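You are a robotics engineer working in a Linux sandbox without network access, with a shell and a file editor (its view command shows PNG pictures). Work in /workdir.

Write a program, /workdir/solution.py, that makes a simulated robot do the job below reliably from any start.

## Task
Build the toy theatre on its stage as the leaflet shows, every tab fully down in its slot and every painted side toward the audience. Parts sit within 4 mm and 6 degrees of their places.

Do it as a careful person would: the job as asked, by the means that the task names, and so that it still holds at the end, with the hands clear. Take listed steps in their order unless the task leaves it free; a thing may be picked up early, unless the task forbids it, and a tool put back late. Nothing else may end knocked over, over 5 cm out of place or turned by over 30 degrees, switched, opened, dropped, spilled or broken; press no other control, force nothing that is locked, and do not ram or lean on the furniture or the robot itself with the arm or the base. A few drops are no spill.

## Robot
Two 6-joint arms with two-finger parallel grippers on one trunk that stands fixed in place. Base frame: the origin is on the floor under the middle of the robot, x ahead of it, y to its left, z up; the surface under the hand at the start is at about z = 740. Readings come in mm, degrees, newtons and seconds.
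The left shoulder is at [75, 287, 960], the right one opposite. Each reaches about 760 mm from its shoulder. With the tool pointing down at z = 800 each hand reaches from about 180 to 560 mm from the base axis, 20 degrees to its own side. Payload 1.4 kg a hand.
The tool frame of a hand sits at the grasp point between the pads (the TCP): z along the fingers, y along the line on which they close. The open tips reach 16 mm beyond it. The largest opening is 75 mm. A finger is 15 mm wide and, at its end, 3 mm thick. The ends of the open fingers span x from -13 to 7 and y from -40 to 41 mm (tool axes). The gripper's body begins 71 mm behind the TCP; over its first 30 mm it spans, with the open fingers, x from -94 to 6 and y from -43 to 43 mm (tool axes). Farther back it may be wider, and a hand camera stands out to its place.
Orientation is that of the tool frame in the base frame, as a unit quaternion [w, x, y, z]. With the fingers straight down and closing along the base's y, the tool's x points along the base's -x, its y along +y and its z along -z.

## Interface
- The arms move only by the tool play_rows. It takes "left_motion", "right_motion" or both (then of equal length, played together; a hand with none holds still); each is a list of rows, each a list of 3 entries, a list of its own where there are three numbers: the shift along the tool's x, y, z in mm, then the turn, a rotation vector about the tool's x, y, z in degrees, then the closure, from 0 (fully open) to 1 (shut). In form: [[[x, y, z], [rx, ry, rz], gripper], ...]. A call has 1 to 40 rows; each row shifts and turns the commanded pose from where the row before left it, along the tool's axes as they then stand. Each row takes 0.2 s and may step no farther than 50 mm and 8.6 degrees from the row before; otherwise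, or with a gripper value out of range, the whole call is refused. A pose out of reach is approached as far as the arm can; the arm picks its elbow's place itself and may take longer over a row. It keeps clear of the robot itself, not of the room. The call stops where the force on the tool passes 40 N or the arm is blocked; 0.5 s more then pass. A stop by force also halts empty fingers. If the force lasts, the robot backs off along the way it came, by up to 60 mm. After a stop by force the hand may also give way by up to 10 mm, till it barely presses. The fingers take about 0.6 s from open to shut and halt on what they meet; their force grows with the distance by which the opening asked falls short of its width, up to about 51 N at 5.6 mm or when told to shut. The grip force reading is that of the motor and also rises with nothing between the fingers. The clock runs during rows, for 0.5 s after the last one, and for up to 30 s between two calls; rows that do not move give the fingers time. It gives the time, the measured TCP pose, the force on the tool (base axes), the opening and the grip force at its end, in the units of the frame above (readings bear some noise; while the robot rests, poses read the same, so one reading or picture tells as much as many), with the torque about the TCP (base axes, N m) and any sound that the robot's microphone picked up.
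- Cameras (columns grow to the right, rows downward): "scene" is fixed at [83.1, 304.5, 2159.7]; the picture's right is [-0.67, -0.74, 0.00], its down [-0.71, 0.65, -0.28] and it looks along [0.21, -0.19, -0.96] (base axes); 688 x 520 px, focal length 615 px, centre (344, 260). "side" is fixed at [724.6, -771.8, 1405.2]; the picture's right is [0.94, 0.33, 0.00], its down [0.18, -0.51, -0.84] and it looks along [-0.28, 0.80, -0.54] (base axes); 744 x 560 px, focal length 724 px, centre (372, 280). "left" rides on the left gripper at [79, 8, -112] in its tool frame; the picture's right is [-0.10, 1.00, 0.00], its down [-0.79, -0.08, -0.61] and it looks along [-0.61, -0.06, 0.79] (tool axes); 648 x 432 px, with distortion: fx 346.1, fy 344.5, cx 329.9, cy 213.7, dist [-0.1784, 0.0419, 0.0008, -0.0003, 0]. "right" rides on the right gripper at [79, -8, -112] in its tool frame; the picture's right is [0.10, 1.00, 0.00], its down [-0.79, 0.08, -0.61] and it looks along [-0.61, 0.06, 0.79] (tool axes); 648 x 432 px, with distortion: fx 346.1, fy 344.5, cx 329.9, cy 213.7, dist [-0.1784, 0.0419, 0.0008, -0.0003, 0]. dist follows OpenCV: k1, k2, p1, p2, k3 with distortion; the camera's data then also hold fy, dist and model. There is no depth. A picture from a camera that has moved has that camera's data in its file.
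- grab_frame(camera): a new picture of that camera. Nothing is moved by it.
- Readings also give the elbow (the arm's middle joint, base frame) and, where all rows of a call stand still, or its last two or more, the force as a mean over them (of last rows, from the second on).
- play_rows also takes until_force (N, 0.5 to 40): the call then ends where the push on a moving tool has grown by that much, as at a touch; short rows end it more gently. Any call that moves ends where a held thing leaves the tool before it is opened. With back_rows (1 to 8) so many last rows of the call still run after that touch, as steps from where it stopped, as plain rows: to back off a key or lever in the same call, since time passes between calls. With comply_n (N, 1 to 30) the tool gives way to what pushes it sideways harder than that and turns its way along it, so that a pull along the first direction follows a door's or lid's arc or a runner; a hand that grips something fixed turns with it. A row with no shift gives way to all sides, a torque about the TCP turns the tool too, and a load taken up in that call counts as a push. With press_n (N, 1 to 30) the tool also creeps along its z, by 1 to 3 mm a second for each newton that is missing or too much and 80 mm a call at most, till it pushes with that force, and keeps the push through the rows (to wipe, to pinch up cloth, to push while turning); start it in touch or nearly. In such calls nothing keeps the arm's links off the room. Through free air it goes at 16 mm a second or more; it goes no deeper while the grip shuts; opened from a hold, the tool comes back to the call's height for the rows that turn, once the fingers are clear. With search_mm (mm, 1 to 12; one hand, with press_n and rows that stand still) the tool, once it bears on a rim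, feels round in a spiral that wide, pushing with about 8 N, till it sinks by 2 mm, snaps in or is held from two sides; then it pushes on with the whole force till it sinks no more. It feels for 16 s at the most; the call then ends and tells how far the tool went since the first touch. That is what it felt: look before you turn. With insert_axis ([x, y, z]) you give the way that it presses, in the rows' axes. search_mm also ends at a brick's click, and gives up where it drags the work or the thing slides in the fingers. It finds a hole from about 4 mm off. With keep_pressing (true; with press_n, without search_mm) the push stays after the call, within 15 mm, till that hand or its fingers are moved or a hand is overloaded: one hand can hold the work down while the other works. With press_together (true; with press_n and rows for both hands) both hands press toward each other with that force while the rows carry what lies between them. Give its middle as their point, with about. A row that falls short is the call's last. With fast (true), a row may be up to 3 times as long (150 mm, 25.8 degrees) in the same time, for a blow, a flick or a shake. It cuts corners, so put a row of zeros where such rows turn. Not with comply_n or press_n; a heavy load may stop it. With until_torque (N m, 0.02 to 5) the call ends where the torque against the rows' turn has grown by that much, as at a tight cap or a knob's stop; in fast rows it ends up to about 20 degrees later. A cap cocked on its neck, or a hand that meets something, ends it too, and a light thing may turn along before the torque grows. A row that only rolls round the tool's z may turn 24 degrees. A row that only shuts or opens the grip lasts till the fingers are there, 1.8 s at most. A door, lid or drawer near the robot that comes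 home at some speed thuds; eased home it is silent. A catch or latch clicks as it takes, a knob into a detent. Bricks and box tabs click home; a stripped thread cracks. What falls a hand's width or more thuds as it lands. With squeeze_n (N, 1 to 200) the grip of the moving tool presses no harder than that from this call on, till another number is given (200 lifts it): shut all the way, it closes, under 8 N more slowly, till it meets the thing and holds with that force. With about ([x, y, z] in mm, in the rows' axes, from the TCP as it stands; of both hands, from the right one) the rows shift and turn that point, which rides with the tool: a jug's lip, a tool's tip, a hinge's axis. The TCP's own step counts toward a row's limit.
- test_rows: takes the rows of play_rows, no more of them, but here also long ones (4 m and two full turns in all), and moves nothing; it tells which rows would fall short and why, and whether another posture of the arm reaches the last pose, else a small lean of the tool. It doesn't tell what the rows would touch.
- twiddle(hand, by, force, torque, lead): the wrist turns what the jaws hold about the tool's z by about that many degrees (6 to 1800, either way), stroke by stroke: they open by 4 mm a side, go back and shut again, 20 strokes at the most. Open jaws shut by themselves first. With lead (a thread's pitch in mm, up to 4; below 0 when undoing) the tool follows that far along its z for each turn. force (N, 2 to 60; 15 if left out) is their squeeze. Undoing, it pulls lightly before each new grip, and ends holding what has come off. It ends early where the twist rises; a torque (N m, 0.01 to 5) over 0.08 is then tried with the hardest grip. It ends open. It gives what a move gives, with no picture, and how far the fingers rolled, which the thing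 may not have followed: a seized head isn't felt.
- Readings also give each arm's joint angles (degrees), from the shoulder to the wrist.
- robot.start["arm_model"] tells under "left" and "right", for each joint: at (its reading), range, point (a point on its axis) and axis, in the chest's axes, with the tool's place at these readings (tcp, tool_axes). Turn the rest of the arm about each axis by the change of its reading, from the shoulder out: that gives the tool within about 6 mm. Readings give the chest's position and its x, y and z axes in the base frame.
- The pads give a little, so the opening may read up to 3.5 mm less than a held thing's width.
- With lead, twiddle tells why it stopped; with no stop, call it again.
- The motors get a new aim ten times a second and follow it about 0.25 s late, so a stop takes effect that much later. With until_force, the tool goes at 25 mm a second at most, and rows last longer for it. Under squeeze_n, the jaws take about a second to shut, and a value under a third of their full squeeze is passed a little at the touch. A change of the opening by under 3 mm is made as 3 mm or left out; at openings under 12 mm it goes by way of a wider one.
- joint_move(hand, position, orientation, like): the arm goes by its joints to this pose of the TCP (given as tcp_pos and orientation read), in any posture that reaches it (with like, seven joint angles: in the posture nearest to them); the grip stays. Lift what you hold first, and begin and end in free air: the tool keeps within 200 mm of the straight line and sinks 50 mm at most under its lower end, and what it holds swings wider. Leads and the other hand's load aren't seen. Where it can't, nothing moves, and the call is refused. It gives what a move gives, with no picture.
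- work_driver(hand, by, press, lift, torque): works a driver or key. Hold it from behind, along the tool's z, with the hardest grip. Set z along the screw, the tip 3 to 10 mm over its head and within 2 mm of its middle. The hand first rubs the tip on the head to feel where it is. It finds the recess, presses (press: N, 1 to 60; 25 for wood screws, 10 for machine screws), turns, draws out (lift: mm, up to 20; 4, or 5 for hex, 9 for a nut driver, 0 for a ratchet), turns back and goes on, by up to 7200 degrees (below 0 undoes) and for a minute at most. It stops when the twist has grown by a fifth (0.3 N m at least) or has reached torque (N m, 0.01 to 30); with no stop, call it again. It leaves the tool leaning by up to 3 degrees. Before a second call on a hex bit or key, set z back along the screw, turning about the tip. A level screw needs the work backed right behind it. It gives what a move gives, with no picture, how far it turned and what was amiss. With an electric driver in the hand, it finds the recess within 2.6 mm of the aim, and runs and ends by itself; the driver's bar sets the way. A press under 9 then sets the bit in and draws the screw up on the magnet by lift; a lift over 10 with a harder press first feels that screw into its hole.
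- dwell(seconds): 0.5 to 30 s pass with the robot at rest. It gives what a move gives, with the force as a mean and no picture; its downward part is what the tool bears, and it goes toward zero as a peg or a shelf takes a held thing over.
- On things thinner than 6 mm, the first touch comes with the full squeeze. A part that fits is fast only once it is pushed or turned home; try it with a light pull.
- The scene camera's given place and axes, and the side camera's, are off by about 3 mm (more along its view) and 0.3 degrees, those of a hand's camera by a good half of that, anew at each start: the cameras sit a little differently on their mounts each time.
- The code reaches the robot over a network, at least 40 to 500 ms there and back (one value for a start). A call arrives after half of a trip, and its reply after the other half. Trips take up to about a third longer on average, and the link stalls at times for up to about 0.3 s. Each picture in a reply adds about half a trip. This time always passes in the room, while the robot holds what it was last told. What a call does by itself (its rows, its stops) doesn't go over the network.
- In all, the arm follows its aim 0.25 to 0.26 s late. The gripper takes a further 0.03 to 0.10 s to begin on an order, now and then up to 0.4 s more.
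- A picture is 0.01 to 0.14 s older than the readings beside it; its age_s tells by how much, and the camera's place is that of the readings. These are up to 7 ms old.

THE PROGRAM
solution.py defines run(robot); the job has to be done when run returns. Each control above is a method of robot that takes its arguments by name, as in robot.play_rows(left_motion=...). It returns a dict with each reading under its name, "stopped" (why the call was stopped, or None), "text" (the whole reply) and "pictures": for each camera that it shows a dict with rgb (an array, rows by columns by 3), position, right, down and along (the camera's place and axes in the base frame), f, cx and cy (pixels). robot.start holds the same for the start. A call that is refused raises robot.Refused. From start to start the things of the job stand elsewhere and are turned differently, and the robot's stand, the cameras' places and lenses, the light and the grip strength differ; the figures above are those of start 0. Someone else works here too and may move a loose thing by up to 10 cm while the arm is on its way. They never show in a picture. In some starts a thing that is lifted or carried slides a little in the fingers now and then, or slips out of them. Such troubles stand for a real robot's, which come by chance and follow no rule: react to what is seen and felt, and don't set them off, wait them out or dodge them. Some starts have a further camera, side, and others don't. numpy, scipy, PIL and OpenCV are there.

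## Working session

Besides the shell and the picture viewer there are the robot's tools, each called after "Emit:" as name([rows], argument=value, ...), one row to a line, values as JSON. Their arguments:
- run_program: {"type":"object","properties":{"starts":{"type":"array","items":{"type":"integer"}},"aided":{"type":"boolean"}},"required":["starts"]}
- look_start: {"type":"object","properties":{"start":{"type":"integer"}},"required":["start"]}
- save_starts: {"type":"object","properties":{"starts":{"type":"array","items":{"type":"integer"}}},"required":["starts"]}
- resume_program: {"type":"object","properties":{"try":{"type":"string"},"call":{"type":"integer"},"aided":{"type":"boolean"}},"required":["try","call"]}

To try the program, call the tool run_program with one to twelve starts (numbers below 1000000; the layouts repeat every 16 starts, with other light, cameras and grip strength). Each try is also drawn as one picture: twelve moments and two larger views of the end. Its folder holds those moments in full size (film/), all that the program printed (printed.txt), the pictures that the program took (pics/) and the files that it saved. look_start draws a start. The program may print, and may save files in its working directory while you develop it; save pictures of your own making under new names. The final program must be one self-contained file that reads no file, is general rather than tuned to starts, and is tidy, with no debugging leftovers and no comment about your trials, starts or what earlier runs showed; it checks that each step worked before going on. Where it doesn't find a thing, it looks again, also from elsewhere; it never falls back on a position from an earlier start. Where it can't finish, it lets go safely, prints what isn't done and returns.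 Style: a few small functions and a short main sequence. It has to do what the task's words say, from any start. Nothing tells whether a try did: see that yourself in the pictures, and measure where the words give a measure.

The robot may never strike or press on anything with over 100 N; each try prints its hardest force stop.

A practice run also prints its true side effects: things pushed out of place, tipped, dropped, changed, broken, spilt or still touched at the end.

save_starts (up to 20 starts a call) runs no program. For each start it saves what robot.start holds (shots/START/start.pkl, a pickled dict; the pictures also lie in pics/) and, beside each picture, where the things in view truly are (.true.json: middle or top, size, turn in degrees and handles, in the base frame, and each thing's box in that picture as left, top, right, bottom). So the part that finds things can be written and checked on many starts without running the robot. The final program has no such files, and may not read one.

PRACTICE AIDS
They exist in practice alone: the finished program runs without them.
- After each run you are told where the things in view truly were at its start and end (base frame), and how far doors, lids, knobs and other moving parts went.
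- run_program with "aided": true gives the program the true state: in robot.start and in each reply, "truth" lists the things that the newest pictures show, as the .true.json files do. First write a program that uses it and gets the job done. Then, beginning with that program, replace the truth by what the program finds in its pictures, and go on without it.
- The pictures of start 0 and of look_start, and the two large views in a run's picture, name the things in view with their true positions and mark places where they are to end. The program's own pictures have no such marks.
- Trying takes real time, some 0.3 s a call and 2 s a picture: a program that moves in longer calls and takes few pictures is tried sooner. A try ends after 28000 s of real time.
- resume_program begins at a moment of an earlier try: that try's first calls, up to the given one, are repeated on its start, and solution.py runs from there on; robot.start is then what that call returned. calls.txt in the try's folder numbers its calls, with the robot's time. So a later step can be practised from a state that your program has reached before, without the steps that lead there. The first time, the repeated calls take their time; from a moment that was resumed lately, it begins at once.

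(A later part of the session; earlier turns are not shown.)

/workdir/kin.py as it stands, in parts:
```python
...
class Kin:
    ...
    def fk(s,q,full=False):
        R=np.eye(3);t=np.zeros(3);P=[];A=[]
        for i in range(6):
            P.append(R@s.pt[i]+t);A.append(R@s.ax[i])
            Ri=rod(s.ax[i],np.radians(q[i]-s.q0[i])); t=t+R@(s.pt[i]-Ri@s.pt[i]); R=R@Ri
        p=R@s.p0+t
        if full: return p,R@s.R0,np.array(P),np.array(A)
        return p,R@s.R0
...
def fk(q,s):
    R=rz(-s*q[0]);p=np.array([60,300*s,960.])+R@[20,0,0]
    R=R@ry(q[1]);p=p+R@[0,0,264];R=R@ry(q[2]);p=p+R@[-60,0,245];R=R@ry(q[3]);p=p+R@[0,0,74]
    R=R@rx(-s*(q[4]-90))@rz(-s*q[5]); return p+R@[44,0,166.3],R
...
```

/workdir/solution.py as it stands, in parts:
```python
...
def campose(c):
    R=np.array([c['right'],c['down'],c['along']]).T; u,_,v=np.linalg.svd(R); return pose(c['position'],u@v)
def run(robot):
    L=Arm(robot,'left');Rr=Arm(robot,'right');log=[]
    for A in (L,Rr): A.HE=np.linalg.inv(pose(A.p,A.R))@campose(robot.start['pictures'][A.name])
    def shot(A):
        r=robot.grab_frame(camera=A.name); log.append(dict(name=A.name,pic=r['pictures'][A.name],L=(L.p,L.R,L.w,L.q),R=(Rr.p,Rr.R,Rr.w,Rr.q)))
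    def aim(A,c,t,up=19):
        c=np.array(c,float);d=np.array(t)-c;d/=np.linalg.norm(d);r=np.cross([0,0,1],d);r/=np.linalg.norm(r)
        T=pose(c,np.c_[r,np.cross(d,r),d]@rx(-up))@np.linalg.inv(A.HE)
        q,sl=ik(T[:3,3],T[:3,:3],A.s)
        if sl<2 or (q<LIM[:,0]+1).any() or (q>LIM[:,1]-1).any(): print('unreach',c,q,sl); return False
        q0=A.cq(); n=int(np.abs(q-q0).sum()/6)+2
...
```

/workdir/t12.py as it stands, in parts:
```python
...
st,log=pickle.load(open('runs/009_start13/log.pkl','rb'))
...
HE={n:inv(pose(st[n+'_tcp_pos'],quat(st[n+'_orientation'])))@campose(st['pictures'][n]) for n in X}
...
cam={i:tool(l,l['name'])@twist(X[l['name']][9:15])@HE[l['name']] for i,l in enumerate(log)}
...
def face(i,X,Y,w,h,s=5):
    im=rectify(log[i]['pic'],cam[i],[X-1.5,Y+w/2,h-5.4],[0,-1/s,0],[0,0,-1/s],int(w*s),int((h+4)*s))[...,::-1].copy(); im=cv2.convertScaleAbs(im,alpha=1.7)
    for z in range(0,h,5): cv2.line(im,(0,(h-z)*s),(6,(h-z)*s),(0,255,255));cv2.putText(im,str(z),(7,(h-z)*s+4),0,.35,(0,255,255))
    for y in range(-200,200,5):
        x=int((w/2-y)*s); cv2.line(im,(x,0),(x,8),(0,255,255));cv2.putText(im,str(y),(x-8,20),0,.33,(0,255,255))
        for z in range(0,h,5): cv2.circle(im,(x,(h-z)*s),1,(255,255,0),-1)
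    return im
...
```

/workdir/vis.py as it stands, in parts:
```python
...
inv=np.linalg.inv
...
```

View /workdir/v/a.png

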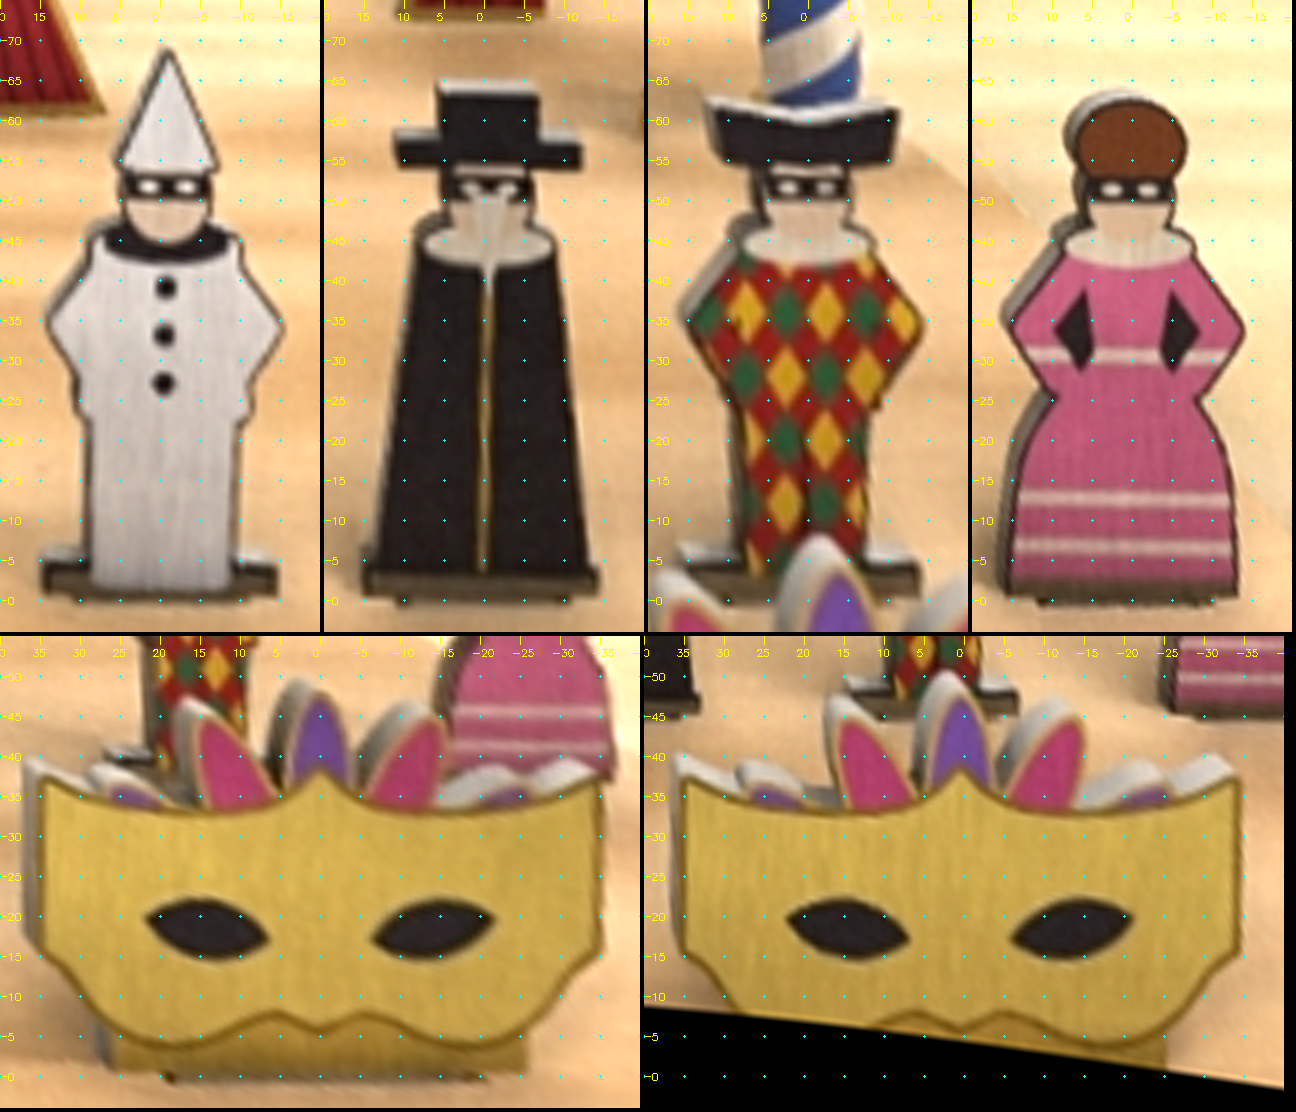

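View /workdir/v/b.png

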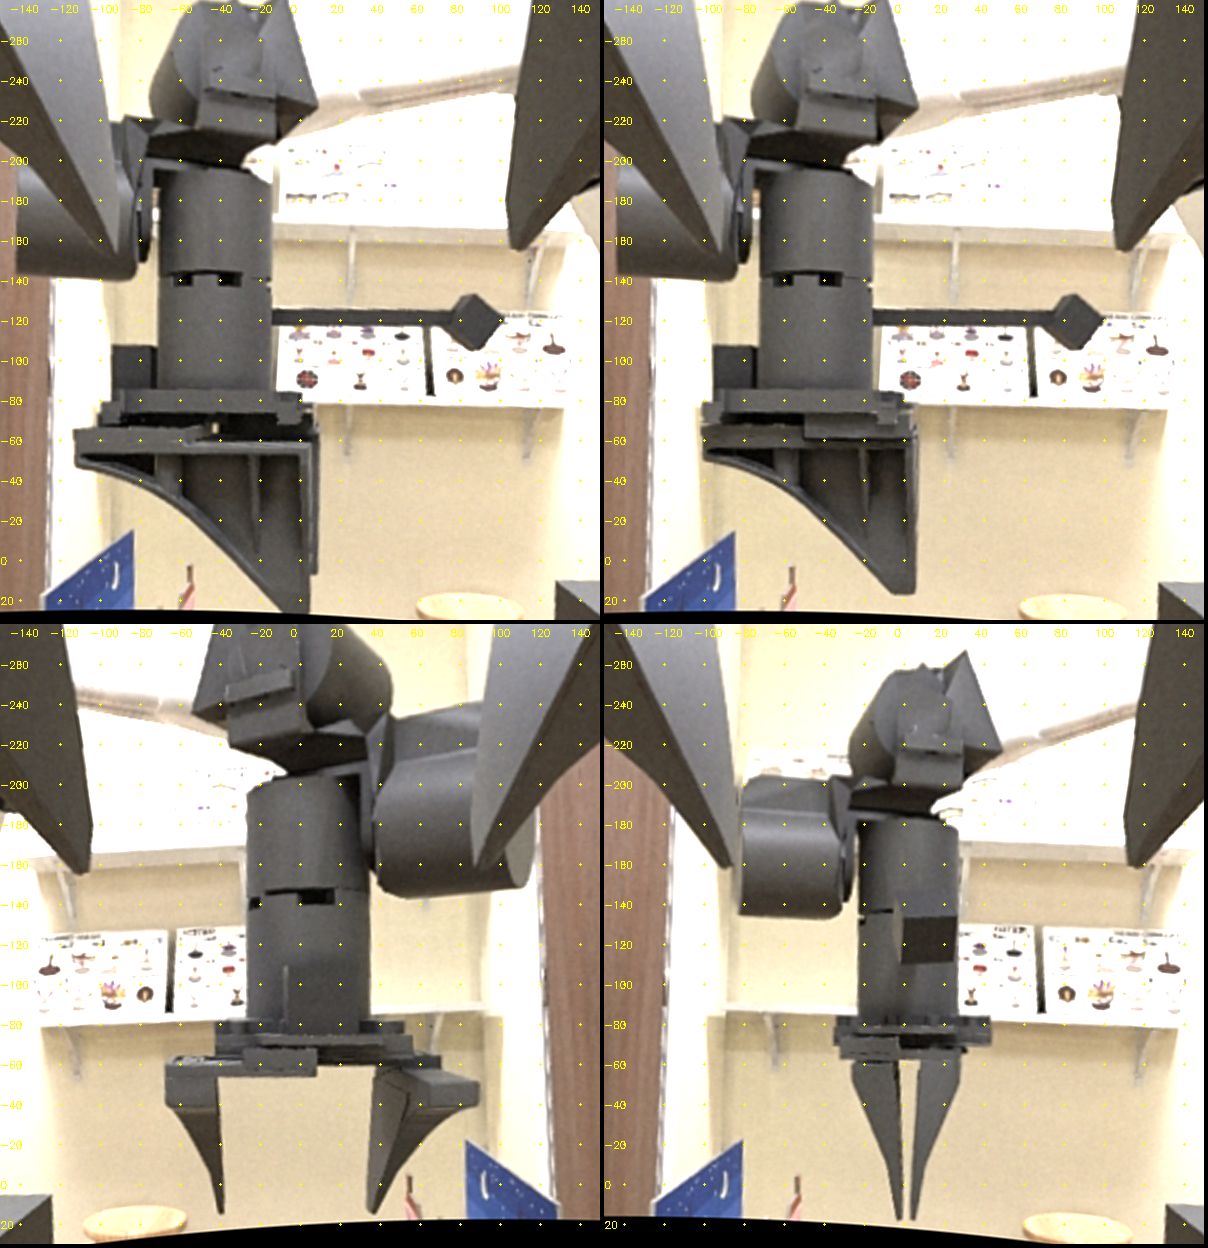

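View /workdir/v/c.png

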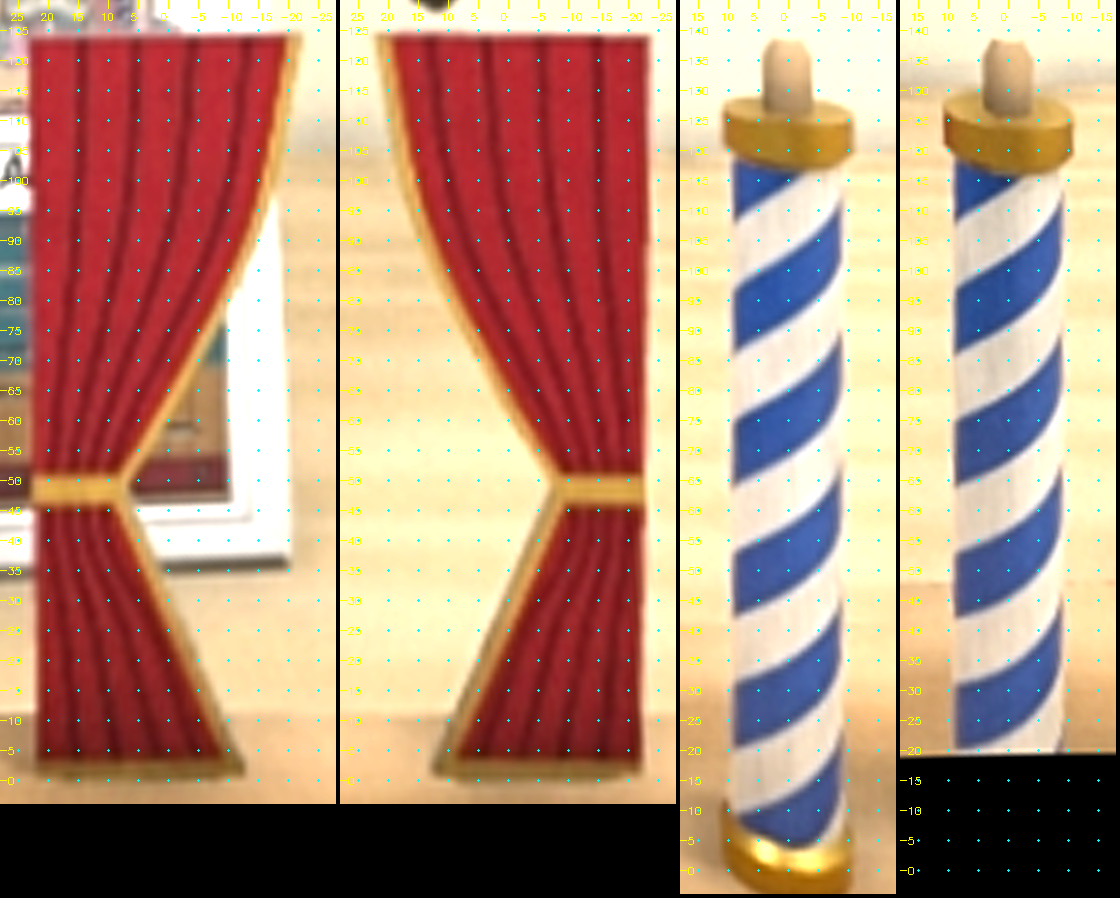

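```bash
mkdir -p /workdir/src; cd /workdir
cat > src/a_geo.py <<'E'
"""Builds the toy theatre. Lengths are in mm, angles in degrees, poses are 4 x 4 matrices."""
import itertools

import cv2
import numpy as np
from numpy.linalg import inv, norm
from scipy.optimize import least_squares
from scipy.spatial.distance import cdist
from scipy.spatial.transform import Rotation


class Trouble(Exception):
    """A step did not work."""


# ---------------------------------------------------------------- geometry

def pose(shift=(0, 0, 0), turn=(0, 0, 0)):
    T = np.eye(4)
    T[:3, :3] = cv2.Rodrigues(np.radians(np.array(turn, float)))[0]
    T[:3, 3] = shift
    return T


def twist(T):
    return np.r_[T[:3, 3], Rotation.from_matrix(T[:3, :3]).as_rotvec(degrees=True)]


def apply(T, points):
    return np.asarray(points, float) @ T[:3, :3].T + T[:3, 3]


def unit(v):
    return v / (norm(v, axis=-1, keepdims=True) + 1e-12)


def raised(T, height):
    return pose((0, 0, height)) @ T


def levelled(T, z):
    return pose((T[0, 3], T[1, 3], z), (0, 0, np.degrees(np.arctan2(-T[0, 1], T[1, 1]))))


def pose_grid(spans, steps):
    """All poses whose six coordinates lie within +-spans, a step apart."""
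    axes = [np.arange(-int(span / step), int(span / step) + 1) * step for span, step in zip(spans, steps)]
    x = np.stack(np.meshgrid(*axes), -1).reshape(-1, 6)
    grid = np.tile(np.eye(4), (len(x), 1, 1))
    grid[:, :3, :3] = Rotation.from_rotvec(x[:, 3:], degrees=True).as_matrix()
    grid[:, :3, 3] = x[:, :3]
    return grid


def turn_x(a):
    return pose(turn=(a, 0, 0))


def turn_y(a):
    return pose(turn=(0, a, 0))


def turn_z(a):
    return pose(turn=(0, 0, a))


E
cat > src/b_world.py <<'E'
# ---------------------------------------------------------------- the kit
# Frames of the kit: x away from the audience, y to its left, z up. A board's origin is the middle of
# its top; a part's origin is the middle of the line where its tab begins.

STAGE_TOP, RACK_TOP, MAT_TOP = 771.0, 765.6, 749.0
TAB, CARD, MOUTH = 12.0, 3.0, 2.6
COLUMN_TOP, BEAM = 126.0, (24.0, 264.0, 22.0)


def mirrored(outline):
    return [(-y, z) for y, z in outline[::-1]]


def symmetric(half):
    return half + mirrored([point for point in half if point[0]])


HOUSE = [(28, 0), (28, 103), (30, 103), (21, 113), (-12, 113), (-12.5, 118), (-10, 125), (-22, 125), (-20, 118),
         (-21, 113), (-30, 103), (-28, 103), (-28, 0)]
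CURTAIN = [(17.5, 0), (17.5, 124), (-27.1, 124), (-24.8, 111), (-20.8, 97), (-14.8, 82), (-6.8, 66), (1.7, 48),
           (-17.5, 0)]
# name: outline (y, z) above the tab, tab length, rack, place in the rack, place on the stage, points to pinch
CARDS = {
    "bridge": (symmetric([(50, 0), (50, 35.5), (10, 53.5), (10, 65), (0, 70.3)]), 60, 1, (2.5, 46), (58, 0),
               [(0, 50), (25, 32), (-25, 32), (38, 22), (-38, 22)]),
    "wave": (symmetric([(57.2, 0), (57.2, 17), (53, 20.8), (45, 20.8), (41, 17), (37, 20.8), (28.5, 20.8), (24.5, 17),
                        (20.5, 20.8), (12, 20.8), (8, 17), (4, 20.8)]), 70, 1, (-107.5, 38), (2, 0),
             [(0, 16), (32, 16), (-32, 16)]),
    "gondola": ([(36, 0), (36, 10.5), (42, 15), (46, 23), (50, 38), (46, 28), (40, 22), (30, 19.3), (13.5, 18.3),
                 (13.5, 34), (-10, 34), (-10, 18.3), (-28, 20), (-36, 24), (-41, 31), (-43.5, 42), (-51, 42), (-51, 29),
                 (-47, 22), (-42, 14), (-36, 10.3), (-36, 0)], 50, 1, (-52.5, -56), (30, 0), [(2, 23)]),
    "harlequin": (symmetric([(14.3, 0), (14.3, 4), (8.4, 4), (8.4, 23), (14.7, 34.5), (8.6, 43), (8.5, 45.5), (5.3, 47),
                             (5.7, 54), (10.5, 54.3), (11.7, 61.5), (0, 59.7)]), 18, -1, (-52.5, -28), (-26, 54),
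                  [(0, 44), (0, 36)]),
    "lady": (symmetric([(14.3, 0), (13.6, 12), (12, 19), (9, 25), (14.6, 33.7), (8.4, 43), (8.3, 45), (5.3, 47),
                        (5.8, 52.5), (7, 57), (5, 61.5), (0, 63)]), 18, -1, (-52.5, -84), (-26, 18), [(0, 44), (0, 36)]),
    "clown": (symmetric([(14.3, 0), (14.3, 4), (9, 4), (9, 23), (10.3, 24), (10.5, 27.5), (14.7, 34.5), (9.3, 42),
                         (9, 45.5), (5.5, 47.5), (6.3, 54), (0, 69)]), 18, -1, (-52.5, 84), (-26, -18),
              [(0, 44), (0, 36)]),
    "doctor": (symmetric([(14.3, 0), (14.3, 4), (13, 4), (8.6, 45), (5.5, 47), (5.8, 54), (11.7, 54), (11.7, 57.5),
                          (6.3, 57.5), (6.3, 63.7)]), 18, -1, (-52.5, 28), (-26, -54), [(0, 44), (0, 36)]),
    "orange house": (HOUSE, 36, 1, (57.5, -74), (58, 84), [(0, 100), (14, 96), (-14, 96), (14, 75), (-14, 75)]),
    "pink house": (mirrored(HOUSE), 36, 1, (57.5, 16), (58, -84), [(0, 100), (14, 96), (-14, 96), (14, 75), (-14, 75)]),
    "backdrop": (symmetric([(108, 0), (108, 138)]), 120, 1, (112.5, -4), (86, 0),
                 [(y, 122) for y in range(-90, 91, 30)] + [(92, 90), (-92, 90)]),
    "left curtain": (CURTAIN, 24, -1, (112.5, 74.8), (-54, 96.6), [(-4, 108), (2, 90)]),
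    "right curtain": (mirrored(CURTAIN), 24, -1, (112.5, -14.8), (-54, -96.6), [(4, 108), (-2, 90)]),
    "crest": (symmetric([(25, 0), (25, 5), (29, 9), (35.2, 16), (35.2, 38), (27, 35.5), (17, 34), (15, 45), (11, 44),
                         (5, 36), (3, 44), (0, 48)]), 36, -1, (-107.5, 0), (0, 0), [(0, 27), (18, 23), (-18, 23)]),
}
# name: place in the right rack, place on the stage
COLUMNS = {"left column": ((57.5, -45), (-82, 116)), "right column": ((57.5, -92), (-82, -116))}
# side: length, width, place seen from the stage
RACKS = {1: (255, 223, (-27.5, 286)), -1: (252, 220, (-27.5, -282))}


def prism(base, lift, smooth):
    """Faces (corners, group) of a polygon drawn out along its normal; smooth sides form one group."""
    base = np.array(base, float)
    top = base + lift
    sides = [(np.array([base[i - 1], base[i], top[i], top[i - 1]]), 2 if smooth else 2 + i) for i in range(len(base))]
    return [(base[::-1], 0), (top, 1)] + sides


def rectangle(x, y, length, width, z=0.0):
    return np.array([(x + i * length / 2, y + j * width / 2, z) for i, j in ((1, -1), (1, 1), (-1, 1), (-1, -1))])


def board(length, width, height):
    return prism(rectangle(0, 0, length, width, -height), (0, 0, height), False)


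class Body:
    """A rigid thing, placed in the base frame or on its parent (a board or an arm)."""
    SLOT = 9

    def __init__(self, name, faces, place, parent=None):
        self.name, self.place, self.parent = name, place, parent
        self.faces, self.samples = [], np.zeros((0, 10))
        self.add(faces)
        corners = np.vstack([face[0] for face in faces])
        self.low, self.high = corners.min(0), corners.max(0)

    def add(self, faces):
        """Keeps the faces, and samples of their edges: point, direction, inward direction, group."""
        for corners, group in faces:
            following = np.roll(corners, -1, 0)
            normal = unit(np.cross(corners, following).sum(0))
            self.faces.append((corners, normal, group))
            for a, b in zip(corners, following):
                count, along = int(norm(b - a) / 4 + 0.2), unit(b - a)
                rows = [np.r_[a + (b - a) * (i + 0.5) / count, along, np.cross(normal, along), group] for i in range(count)]
                self.samples = np.vstack([self.samples] + rows)

    def cut(self, x, y, thickness, length):
        self.add([(rectangle(x, y, thickness + MOUTH, length + MOUTH, 0.05), self.SLOT)])

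    @property
    def pose(self):
        return self.place if self.parent is None else self.parent.pose @ self.place

    def put(self, parent, place):
        self.parent, self.place = parent, place

    def distance(self, points):
        """How far points in the base frame lie outside the box round the thing."""
        gap = np.abs(apply(inv(self.pose), points) - (self.low + self.high) / 2) - (self.high - self.low) / 2
        return norm(np.maximum(gap, 0), axis=-1) + np.minimum(gap.max(-1), 0)


def make_card(name, outline, tab, pinches):
    outline = outline + [(-tab / 2, 0), (-tab / 2, -TAB), (tab / 2, -TAB), (tab / 2, 0)]
    card = Body(name, prism([(-CARD / 2, y, z) for y, z in outline], (CARD, 0, 0), True), pose())
    card.thickness, card.tab, card.pinches = CARD, (CARD, tab), pinches
    return card


def make_column(name):
    ring = np.array([(np.cos(a), np.sin(a), 0) for a in np.arange(16) * np.pi / 8])
    faces = []
    for radius, z, height in ((4, -TAB + 2, TAB - 2), (10.7, 0, 5), (9.1, 5, 115), (10.7, 120, 6), (4, COLUMN_TOP, 9)):
        faces += [(corners, 2) for corners, _ in prism(ring * radius + (0, 0, z), (0, 0, height), True)]
    column = Body(name, faces, pose())
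    column.thickness, column.tab, column.pinches = 21, (8, 8), [(0, 112), (0, 95)]
    return column


def make_beam():
    beam = Body("beam", board(*BEAM), pose())
    for y in (116, -116):
        beam.cut(0, y, 8, 8)
    beam.cut(0, 0, CARD, CARDS["crest"][1])
    beam.thickness, beam.pinches = BEAM[0], [(y, -4) for y in (0, 30, -30, 60, -60)]
    return beam


class Kit:
    """Where all the things of the job are believed to be."""

    def __init__(self):
        self.stage = Body("stage", board(200, 270, STAGE_TOP - MAT_TOP), pose())
        self.stage.add([(rectangle(44.9, 0, 110.2, 270, 0.02), 8)])
        self.racks = {side: Body("rack", board(length, width, RACK_TOP - MAT_TOP), pose())
                      for side, (length, width, _) in RACKS.items()}
        self.beam = make_beam()
        self.parts = {}
        for name, (outline, tab, side, stock, goal, pinches) in CARDS.items():
            self.stock(make_card(name, outline, tab, pinches), self.racks[side], stock, goal)
        for name, (stock, goal) in COLUMNS.items():
            self.stock(make_column(name), self.racks[-1], stock, goal)
        self.things = [self.stage, *self.racks.values(), self.beam, *self.parts.values()]

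    def stock(self, part, rack, stock, goal):
        self.parts[part.name] = part
        part.put(rack, pose((*stock, 0)))
        part.goal = (self.beam if part.name == "crest" else self.stage, pose((*goal, 0)))
        rack.cut(*stock, *part.tab)
        if part.goal[0] is self.stage:
            self.stage.cut(*goal, *part.tab)

    def lay_out(self, stage_pose):
        """Places the stage, and the racks where they stand beside it."""
        self.stage.place = stage_pose
        for side, rack in self.racks.items():
            rack.place = stage_pose @ pose((*RACKS[side][2], RACK_TOP - STAGE_TOP))


E
cat > src/c_vision.py <<'E'
# ---------------------------------------------------------------- seeing

HIDDEN = -1


def camera_pose(picture):
    u, _, v = np.linalg.svd(np.array([picture["right"], picture["down"], picture["along"]]).T)
    T = pose(picture["position"])
    T[:3, :3] = u @ v
    return T


def clip_near(corners, near=15.0):
    kept = []
    for a, b in zip(np.roll(corners, 1, 0), corners):
        if (a[2] < near) != (b[2] < near):
            kept.append(a + (b - a) * (near - a[2]) / (b[2] - a[2]))
        if b[2] >= near:
            kept.append(b)
    return np.array(kept)


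class View:
    """An undistorted picture, with the pose of its camera and the robot (as spheres) at that moment."""

    def __init__(self, picture, camera, things, spheres):
        self.pose, self.things, self.spheres = camera, things, spheres
        rgb, self.f = picture["rgb"], picture["f"]
        lens = np.array(picture.get("dist", np.zeros(5)), float)
        self.size = (np.array(rgb.shape[1::-1]) * (1.3 if lens.any() else 1)).astype(int)
        self.centre = self.size / 2
        given = np.array([[self.f, 0, picture["cx"]], [0, picture.get("fy", self.f), picture["cy"]], [0, 0, 1]])
        plain = np.array([[self.f, 0, self.centre[0]], [0, self.f, self.centre[1]], [0, 0, 1]])
        u, v = cv2.initUndistortRectifyMap(given, lens, None, plain, tuple(self.size), cv2.CV_32FC1)
        self.image = cv2.remap(rgb.astype(np.float32), u, v, cv2.INTER_CUBIC, borderMode=cv2.BORDER_REPLICATE)
        self.outside = (u < 2) | (v < 2) | (u > rgb.shape[1] - 3) | (v > rgb.shape[0] - 3)

    def project(self, local):
        return local[..., :2] / np.maximum(local[..., 2:], 1) * self.f + self.centre

    def lookup(self, table, pixels):
        u, v = np.moveaxis(np.clip(np.rint(pixels), 0, self.size - 1).astype(int), -1, 0)
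        return table[v, u]

    def robot_nearness(self):
        """1 / depth of the robot in each pixel."""
        nearness = np.zeros(self.outside.shape, np.float32)
        local = apply(inv(self.pose), self.spheres[:, :3])
        for i in np.argsort(-local[:, 2]):
            radius, (u, v) = max(self.spheres[i, 3], 5), self.project(local[i])
            if local[i, 2] > max(radius, 30) and abs(u) + abs(v) < 4000:
                cv2.circle(nearness, (int(u), int(v)), int(self.f * radius / local[i, 2]), 1 / (local[i, 2] - 4), -1)
        return nearness

    def render(self):
        """Which face of which thing each pixel should show."""
        nearness = self.robot_nearness()
        labels = np.where(nearness > 0, HIDDEN, 0).astype(np.int16)
        for index, thing in enumerate(self.things):
            T = inv(self.pose) @ thing.pose
            for corners, normal, group in thing.faces:
                corners, normal = apply(T, corners), T[:3, :3] @ normal
                if normal @ corners[0] < -1e-6 and corners[:, 2].max() > 15:
                    self.draw(corners, normal / (normal @ corners[0]), 10 * index + group + 1, labels, nearness)
        labels[self.outside] = HIDDEN
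        labels[[0, -1]] = labels[:, [0, -1]] = HIDDEN
        return labels

    def draw(self, corners, plane, label, labels, nearness):
        pixels = self.project(corners if corners[:, 2].min() > 15 else clip_near(corners))
        low, high = np.clip([pixels.min(0), pixels.max(0) + 2], 0, self.size).astype(int)
        if (high > low).all():
            window = np.s_[low[1]:high[1], low[0]:high[0]]
            inside = cv2.fillPoly(np.zeros((high - low)[::-1], np.uint8), [((pixels - low) * 16).astype(np.int32)], 1, shift=4)
            u, v = [(np.arange(low[i], high[i]) - self.centre[i]) / self.f * plane[i] for i in (0, 1)]
            near = np.clip(u + v[:, None] + plane[2], 1 / corners[:, 2].max(), 1 / max(corners[:, 2].min(), 15))
            front = (inside > 0) & (near.astype(np.float32) > nearness[window])
            labels[window][front], nearness[window][front] = label, near[front]

    def outward(self, T, samples):
        """Pixels of edge samples, and the directions in the picture that lead out of their faces."""
        pixels, ahead, inner = [self.project(apply(T, samples[:, :3] + 0.2 * step))
                                for step in (0, samples[:, 3:6], samples[:, 6:9])]
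        normals = unit(ahead - pixels) @ [[0, 1], [-1, 0]]
        return pixels, normals * np.sign(((pixels - inner) * normals).sum(1))[:, None]

    def edges(self, body):
        """The clear edge samples of a body and of what stands on it, in its frame, each with a weight."""
        labels, found = self.render(), []
        for index, thing in enumerate(self.things):
            if body in (thing, thing.parent):
                T = inv(self.pose) @ thing.pose
                pixels, normals = self.outward(T, thing.samples)
                a, b, c, d = [self.lookup(labels, pixels + k * normals) for k in (-2.2, -1.0, 1.4, 2.6)]
                clear = (b == 10 * index + thing.samples[:, 9] + 1) & (a == b) & (b != c) & (c == d) & (c != HIDDEN)
                samples = thing.samples[clear & (apply(T, thing.samples[:, :3])[:, 2] > 30)]
                S = pose() if thing is body else thing.place
                points = apply(S, samples[:, :3])
                weights = np.ones(len(points)) if thing is body else 0.3 / (1 + np.abs(points[:, 2]) / 15) ** 2
                found.append(np.c_[points, samples[:, 3:6] @ S[:3, :3].T, samples[:, 6:9] @ S[:3, :3].T, samples[:, 9], weights])
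        return np.vstack(found)

    def measure(self, T, samples, reach):
        """Where the picture has an edge near each sample: pixels, normals, and whether there is one."""
        pixels, normals = self.outward(T, samples)
        across = np.arange(-reach - 1.5, reach + 1.6, 0.5)
        spots = pixels[:, None] + across[:, None] * normals[:, None]
        along = (normals @ [[0, 1], [-1, 0]])[:, None]
        profile = sum(cv2.remap(self.image, (spots + k * along).astype(np.float32), None, cv2.INTER_CUBIC) for k in (-1, 0, 1)) / 3
        step, offsets = profile[:, 3:] - profile[:, :-3], (across[3:] + across[:-3]) / 2
        strength = np.where(samples[:, 9:10] == Body.SLOT, step.sum(2) / 1.73, norm(step, axis=2))
        best = np.clip((strength * np.exp(-0.5 * (offsets / reach) ** 2)).argmax(1), 1, len(offsets) - 2)
        a, b, c = [strength[np.arange(len(best)), best + k] for k in (-1, 0, 1)]
        offset = offsets[best] + 0.5 * np.clip(0.5 * (a - c) / np.minimum(a - 2 * b + c, -1e-3), -1, 1)
        return pixels + offset[:, None] * normals, normals, b > 4 + 0.06 * profile.mean((1, 2))

    def search(self, body, grid, blur):
        """The move of the body, out of a grid of moves, that lays its edges best on those of the picture."""
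        samples = self.edges(body)
        samples = samples[::len(samples) // 400 + 1]
        image = cv2.GaussianBlur(np.log(np.maximum(self.image, 0) + 25), (0, 0), 0.8)
        du, dv = cv2.Sobel(image, -1, 1, 0, scale=1 / 8), cv2.Sobel(image, -1, 0, 1, scale=1 / 8)
        uu, uv, vv = [(a * b).sum(2) for a, b in ((du, du), (du, dv), (dv, dv))]
        usable = ~self.outside & (self.robot_nearness() < 1 / 150)
        T = inv(self.pose) @ body.pose
        normals = self.outward(T, samples)[1]
        sectors = np.rint(np.arctan2(normals[:, 1], normals[:, 0]) / (np.pi / 8)).astype(int) % 8
        moves, scores = (T @ grid).astype(np.float32), np.zeros(len(grid))
        for sector in np.unique(sectors):
            c, s = np.cos(sector * np.pi / 4), np.sin(sector * np.pi / 4)
            response = np.maximum(float(c) * (uu - vv) + float(2 * s) * uv, 0) / (uu + vv + 0.0015)
            response = cv2.GaussianBlur(response ** 2, (0, 0), blur)
            response = (response - cv2.blur(response, (21, 21))) * usable
            for sample in samples[sectors == sector]:
                local = moves[:, :3, :3] @ sample[:3].astype(np.float32) + moves[:, :3, 3]
                scores += self.lookup(response, self.project(local)) * np.sqrt(sample[10])
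        return grid[scores.argmax()]


class Fit:
    """Moves a body till its edges lie on those in the views; spread says how far it may be from expected."""

    def __init__(self, views, body, expected, spread):
        for reaches in ((5, 3.5), (2.5, 2, 2)):
            edges = [(view, view.edges(body)) for view in views]
            for reach in reaches:
                seen = [(view, samples, *view.measure(inv(view.pose) @ body.pose, samples, reach))
                        for view, samples in edges if len(samples)]
                for _ in range(4):
                    self.step(body, seen, reach / 5, twist(inv(expected) @ body.place), np.array(spread, float))

    def step(self, body, seen, tolerance, off, spread):
        H, g = np.diag(spread ** -2), off / spread ** 2
        self.count, total = 0, 1e-6
        for view, samples, pixels, normals, found in seen:
            T = inv(view.pose) @ body.pose
            local = apply(T, samples[:, :3])
            misses = ((view.project(local) - pixels) * normals).sum(1)
            pull = np.c_[normals, -(normals * local[:, :2]).sum(1) / local[:, 2]] * (view.f / local[:, 2:]) @ T[:3, :3]
            J = np.c_[pull, np.radians(np.cross(samples[:, :3], pull))]
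            weights = found * samples[:, 10] / (tolerance ** 2 + misses ** 2) / 4
            H, g = H + J.T * weights @ J, g + J.T @ (weights * misses)
            self.count += samples[found & (np.abs(misses) < 0.8), 10].sum()
            total += samples[:, 10].sum()
        move = -np.linalg.solve(H, g)
        body.place = body.place @ pose(move[:3], move[3:])
        self.share, self.doubt = self.count / total, np.sqrt(np.diag(inv(H)))


E
cat > build.sh <<'E'
#!/bin/sh
# usage: build.sh tail.py
cat src/[a-y]_*.py > core.py
[ -n "$1" ] && cat core.py "$1" > solution.py
exit 0
E
chmod +x build.sh; ./build.sh
cat > dbg.py <<'E'
import numpy as np, cv2, pickle, time
from core import *
np.set_printoptions(precision=2,suppress=True,linewidth=200)
def overlay(view,bodies,scale=1.5,crop=None,gain=1.4):
    im=cv2.resize(np.clip(view.image*gain,0,255).astype('u1'),None,fx=scale,fy=scale,interpolation=cv2.INTER_CUBIC)[...,::-1].copy()
    for b in bodies:
        s=view.edges(b)
        if not len(s): continue
        T=inv(view.pose)@b.pose; m,n,ok=view.measure(T,s,2); p=view.project(apply(T,s[:,:3])); e=np.abs(((p-m)*n).sum(1))
        for (u,v),o,ee in zip(p,ok,e):
            cv2.circle(im,(int(((u+.5)*scale-.5)*16),int(((v+.5)*scale-.5)*16)),14,(0,255,0) if o and ee<.8 else (0,0,255) if o else (255,0,255),-1,cv2.LINE_AA,4)
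    if crop is not None: im=im[int(crop[1]*scale):int(crop[3]*scale),int(crop[0]*scale):int(crop[2]*scale)]
    return im
def sheet(ims,n):
    H=max(a.shape[0] for a in ims);W=max(a.shape[1] for a in ims); ims=[np.pad(a,((0,H-a.shape[0]),(0,W-a.shape[1]),(0,0))) for a in ims]
    ims+= [ims[0]*0]*(-len(ims)%n)
    return np.vstack([np.hstack(ims[i:i+n]) for i in range(0,len(ims),n)])
def plane(view,o,a,b,na,nb):
    A,B=np.meshgrid(np.arange(na),np.arange(nb)); P=np.array(o,float)+A[...,None]*np.array(a,float)+B[...,None]*np.array(b,float)
    return np.clip(cv2.remap(view.image,view.project(apply(inv(view.pose),P)).astype('f4'),None,cv2.INTER_CUBIC),0,255).astype('u1')[...,::-1].copy()
E
cat > t13.py <<'E'
from dbg import *
ims=[]
for s in (12,10,7,5):
    st=pickle.load(open('shots/%d/start.pkl'%s,'rb')); p=st['pictures']['scene']
    v=View(p,camera_pose(p),[],np.zeros((0,4)))
    for z in (749,893):
        im=plane(v,[900,650,z],[0,-2,0],[-2,0,0],650,520)
        for X in range(-100,901,100): cv2.line(im,(0,(900-X)//2),(650,(900-X)//2),(0,255,255));cv2.putText(im,str(X),(0,(900-X)//2-2),0,.4,(0,255,255))
        if z==749 or s==12: ims.append(im)
cv2.imwrite('v/a.png',sheet(ims,2))
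E
python3 t13.py
```

```text
(no output)
```

View /workdir/v/a.png

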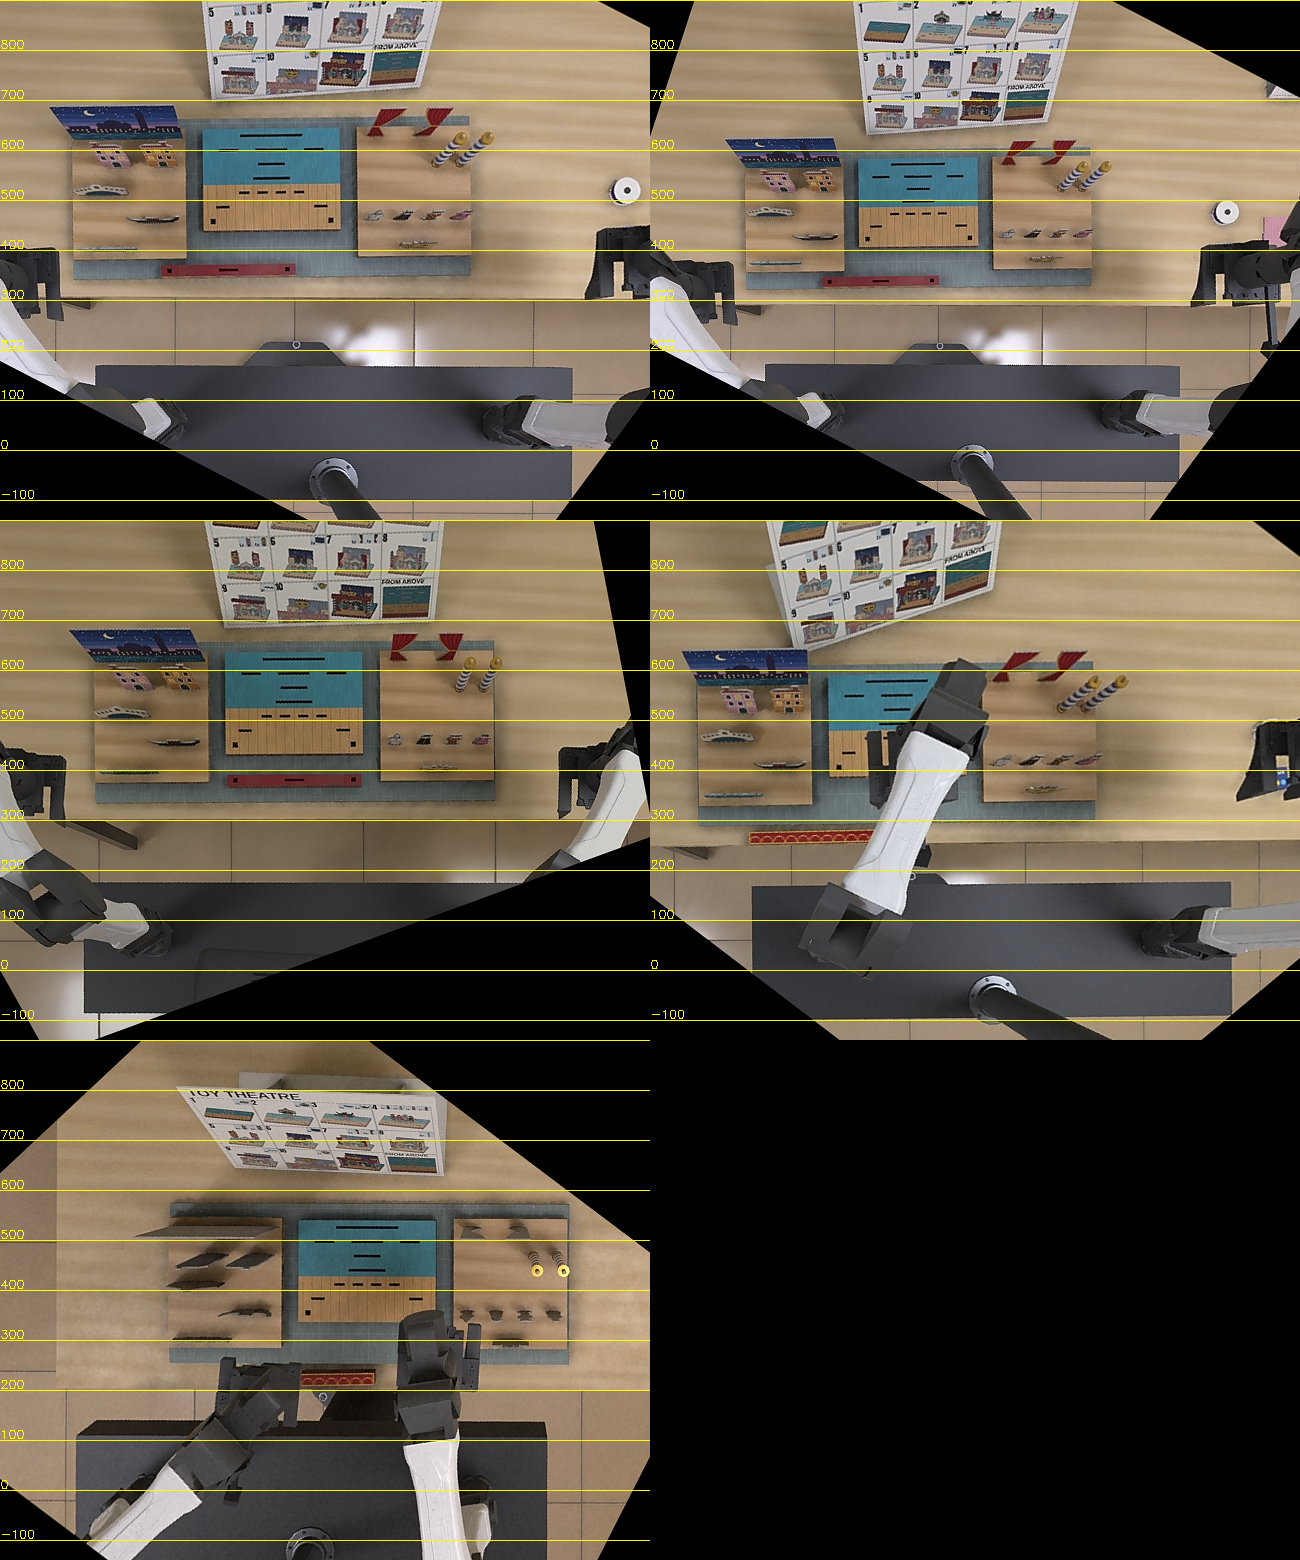

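```bash
cd /workdir
cat > src/d_kin.py <<'E'
# ---------------------------------------------------------------- the arms' geometry

JOINTS = [0, 1, 3, 4, 5, 6]
UPPER_ARM, FOREARM, WRIST, HAND = 264.0, (-60.0, 0, 245.0), 74.0, (44.0, 0, 166.3)
OPENING = 75.0
DOWN = turn_y(180)


def links(q, side):
    """Frames of the shoulder, elbow, the three wrist joints and the tool; side is 1 (left) or -1."""
    shoulder = pose((60, 300 * side, 960), (0, 0, -side * q[0])) @ pose((20, 0, 0), (0, q[1], 0))
    elbow = shoulder @ pose((0, 0, UPPER_ARM), (0, q[2], 0))
    pitch = elbow @ pose(FOREARM, (0, q[3], 0))
    yaw = pitch @ pose((0, 0, WRIST), (side * (90 - q[4]), 0, 0))
    return shoulder, elbow, pitch, yaw, yaw @ turn_z(-side * q[5]) @ pose(HAND)


def joints(T, side):
    """Joint angles for a tool pose, and the reach in mm that is left over."""
    R = T[:3, :3]
    wrist = T[:3, 3] - R @ HAND - (60, 300 * side, 960)
    heading = np.arctan2(wrist[1], wrist[0])
    c, s = np.cos(heading), np.sin(heading)
    R = np.array([[c, s, 0], [-s, c, 0], [0, 0, 1]]) @ R
    pitch = np.arctan2(R[0, 2], R[2, 2]) % (2 * np.pi)
    c, s = np.cos(pitch), np.sin(pitch)
    roll = np.arctan2(s * R[2, 1] - c * R[0, 1], c * R[0, 0] - s * R[2, 0])
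    out, up = np.hypot(wrist[0], wrist[1]) - 20 - WRIST * s, wrist[2] - WRIST * c
    span, forearm = np.hypot(out, up), np.hypot(FOREARM[0], FOREARM[2])
    bend = np.arccos(min(1, max(-1, (span ** 2 - UPPER_ARM ** 2 - forearm ** 2) / (2 * UPPER_ARM * forearm))))
    shoulder = np.arctan2(out, up) - np.arctan2(forearm * np.sin(bend), UPPER_ARM + forearm * np.cos(bend))
    elbow = bend + np.arctan2(-FOREARM[0], FOREARM[2])
    q = [-side * heading, shoulder, elbow, pitch - shoulder - elbow, np.pi / 2 + side * np.arcsin(R[1, 2]), -side * roll]
    return np.degrees(q), UPPER_ARM + forearm - span


def finger_points():
    """Points on the inner and outer faces of a finger whose pad lies in the plane y = 0."""
    points = []
    for z in (16, 8, 0, -9, -18, -27, -36, -45, -54):
        back = np.interp(-z, (-16, 37, 54), (-5, -55, -92))
        thick = np.interp(-z, (-16, 0, 40, 54), (3.5, 6.5, 21, 25))
        for x in np.linspace(7, back, int((7 - back) / 9) + 2):
            points += [(x, y, z, 0) for y in np.linspace(max(0, -z / 20), thick, int(thick / 9) + 2)]
    return np.array(points)


FINGER = finger_points()
HAND_BODY = np.array([(x, y, -72, 14) for x in range(-86, -5, 16) for y in (-30, -15, 0, 15, 30)] + [(-82, 0, -96, 16)]
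                     + [(-44, 0, z, 30) for z in range(-105, -181, -25)] + [(x, 0, -122, 8) for x in range(-5, 70, 10)]
                     + [(86, y, -120, 16) for y in (-11, 0, 11)], float)


def moved(T, spheres):
    return np.c_[apply(T, spheres[:, :3]), spheres[:, 3]]


def hand_spheres(opening):
    finger = FINGER + (0, opening / 2, 0, 0)
    carriages = [(x, y * (opening / 2 + 12), -60, 12) for x in range(-85, 0, 16) for y in (1, -1)]
    return np.vstack([finger, finger * (1, -1, 1, 1), carriages, HAND_BODY])


def arm_spheres(q, side, opening):
    """The arm as spheres (x, y, z, radius) in the base frame."""
    shoulder, elbow, pitch, yaw, tool = links(q, side)
    share = np.linspace(0, 1, 7)[:, None]
    limbs = [np.c_[a + share * (b - a), np.full(7, 38)] for a, b in (
        (apply(shoulder, (0, 0, 70)), elbow[:3, 3]), (apply(elbow, (-60, 0, 0)), pitch[:3, 3]))]
    motor = np.array([(-50, 0, WRIST, 32), (-72, 0, WRIST, 34), (-45, 0, 40, 25)], float)
    return np.vstack([moved(tool, hand_spheres(opening)), moved(pitch, motor), *limbs])


E
./build.sh; cat > t14.py <<'E'
from dbg import *
import kin
rs=np.random.RandomState(0)
for s in (1,-1):
    q=np.array([20,30,80,40,60,50.])+rs.randn(6)*10; T=links(q,s)[-1]; p,R=kin.fk(q,s); print(abs(T[:3,3]-p).max(),abs(T[:3,:3]-R).max(),joints(T,s)[0]-q)
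import t12
kit=Kit(); kit.beam.place=pose((0,0,-500)); ims=[]
for i in (0,3,6,7,8):
    l=t12.log[i]; kit.lay_out(pose()); side=1 if l['name']=='left' else -1
    C=t12.cam[i] if i!=8 else t12.tool(l,'left')@t12.twist(t12.X['left'][9:15])@t12.HE['left']
    t0=time.time(); v=View(l['pic'],C,kit.things,moved(C@inv(t12.HE[l['name']]),hand_spheres(75))); t1=time.time()
    lab=v.render(); t2=time.time()
    f=Fit([v],kit.stage,pose(),(4,4,4,1,1,1)); t3=time.time()
    r=kit.racks[side]; r0=r.place; g=Fit([v],r,r.place,(4,4,4,1,1,1))
    print(i,round(t1-t0,2),round(t2-t1,2),round(t3-t2,2),f.count,f.share,twist(kit.stage.place),f.doubt,'rack',g.count,g.share,twist(inv(r0)@inv(kit.stage.place)@r.place),g.doubt)
    ims.append(overlay(v,[kit.stage,r],1.5,(0,0,842,420)))
cv2.imwrite('v/a.png',sheet([ims[0],ims[2]],1))
cv2.imwrite('v/b.png',sheet([ims[3],cv2.applyColorMap((lab*37%255).astype('u1'),cv2.COLORMAP_JET)],1))
E
python3 t14.py | tail -7
```

```text
7 174 0.08 [-1.33 -0.01  1.27] [-0.23  0.27  0.12]
8 42 0.07 [-63.25  -2.7  -97.46] [ -0.23 -19.91  -0.15]
0 0.01 0.02 0.06 553.0 0.8366111938931752 [-0.15  0.07  0.04  0.03  0.03  0.02] [0.36 0.16 0.21 0.05 0.06 0.05] rack 101.95548889115405 0.6839015655992856 [-1.69  1.61  2.44 -0.06 -0.25 -0.07] [0.27 0.1  0.19 0.12 0.1  0.07]
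3 0.01 0.02 0.05 357.0 0.881481479304984 [ 0.45  0.25 -0.35  0.04 -0.04  0.01] [0.47 0.24 0.35 0.08 0.08 0.13] rack 61.23335451391732 0.7059795031279913 [-3.15  1.14  3.43 -0.14 -0.63 -0.3 ] [0.49 0.48 0.69 0.2  0.37 0.27]
6 0.01 0.02 0.05 208.0 0.8188976345712692 [ 0.19 -0.05 -0.49 -0.07 -0.33  0.06] [0.53 0.13 0.65 0.15 0.19 0.12] rack 269.6867863828392 0.8482083117040031 [-1.17  3.02  5.2  -0.17  0.26 -0.14] [0.1  0.15 0.33 0.14 0.11 0.05]
7 0.01 0.02 0.04 212.0 0.8582995916668033 [ 0.1   0.03 -0.28 -0.01 -0.16 -0.05] [0.43 0.1  0.55 0.15 0.17 0.1 ] rack 184.68676130482226 0.6057866495674317 [ 1.49  0.66 -1.39 -0.42  0.07  0.02] [0.12 0.21 0.53 0.2  0.16 0.07]
8 0.01 0.01 0.04 59.0 0.5899999941 [-2.34  4.26  2.77  0.65 -2.03 -0.19] [2.24 0.68 2.69 0.51 0.62 0.54] rack 59.04567913492279 0.7682920417882558 [ 2.45 -4.87 -2.93 -0.61  1.43  0.17] [0.37 0.43 0.64 0.24 0.32 0.28]
```

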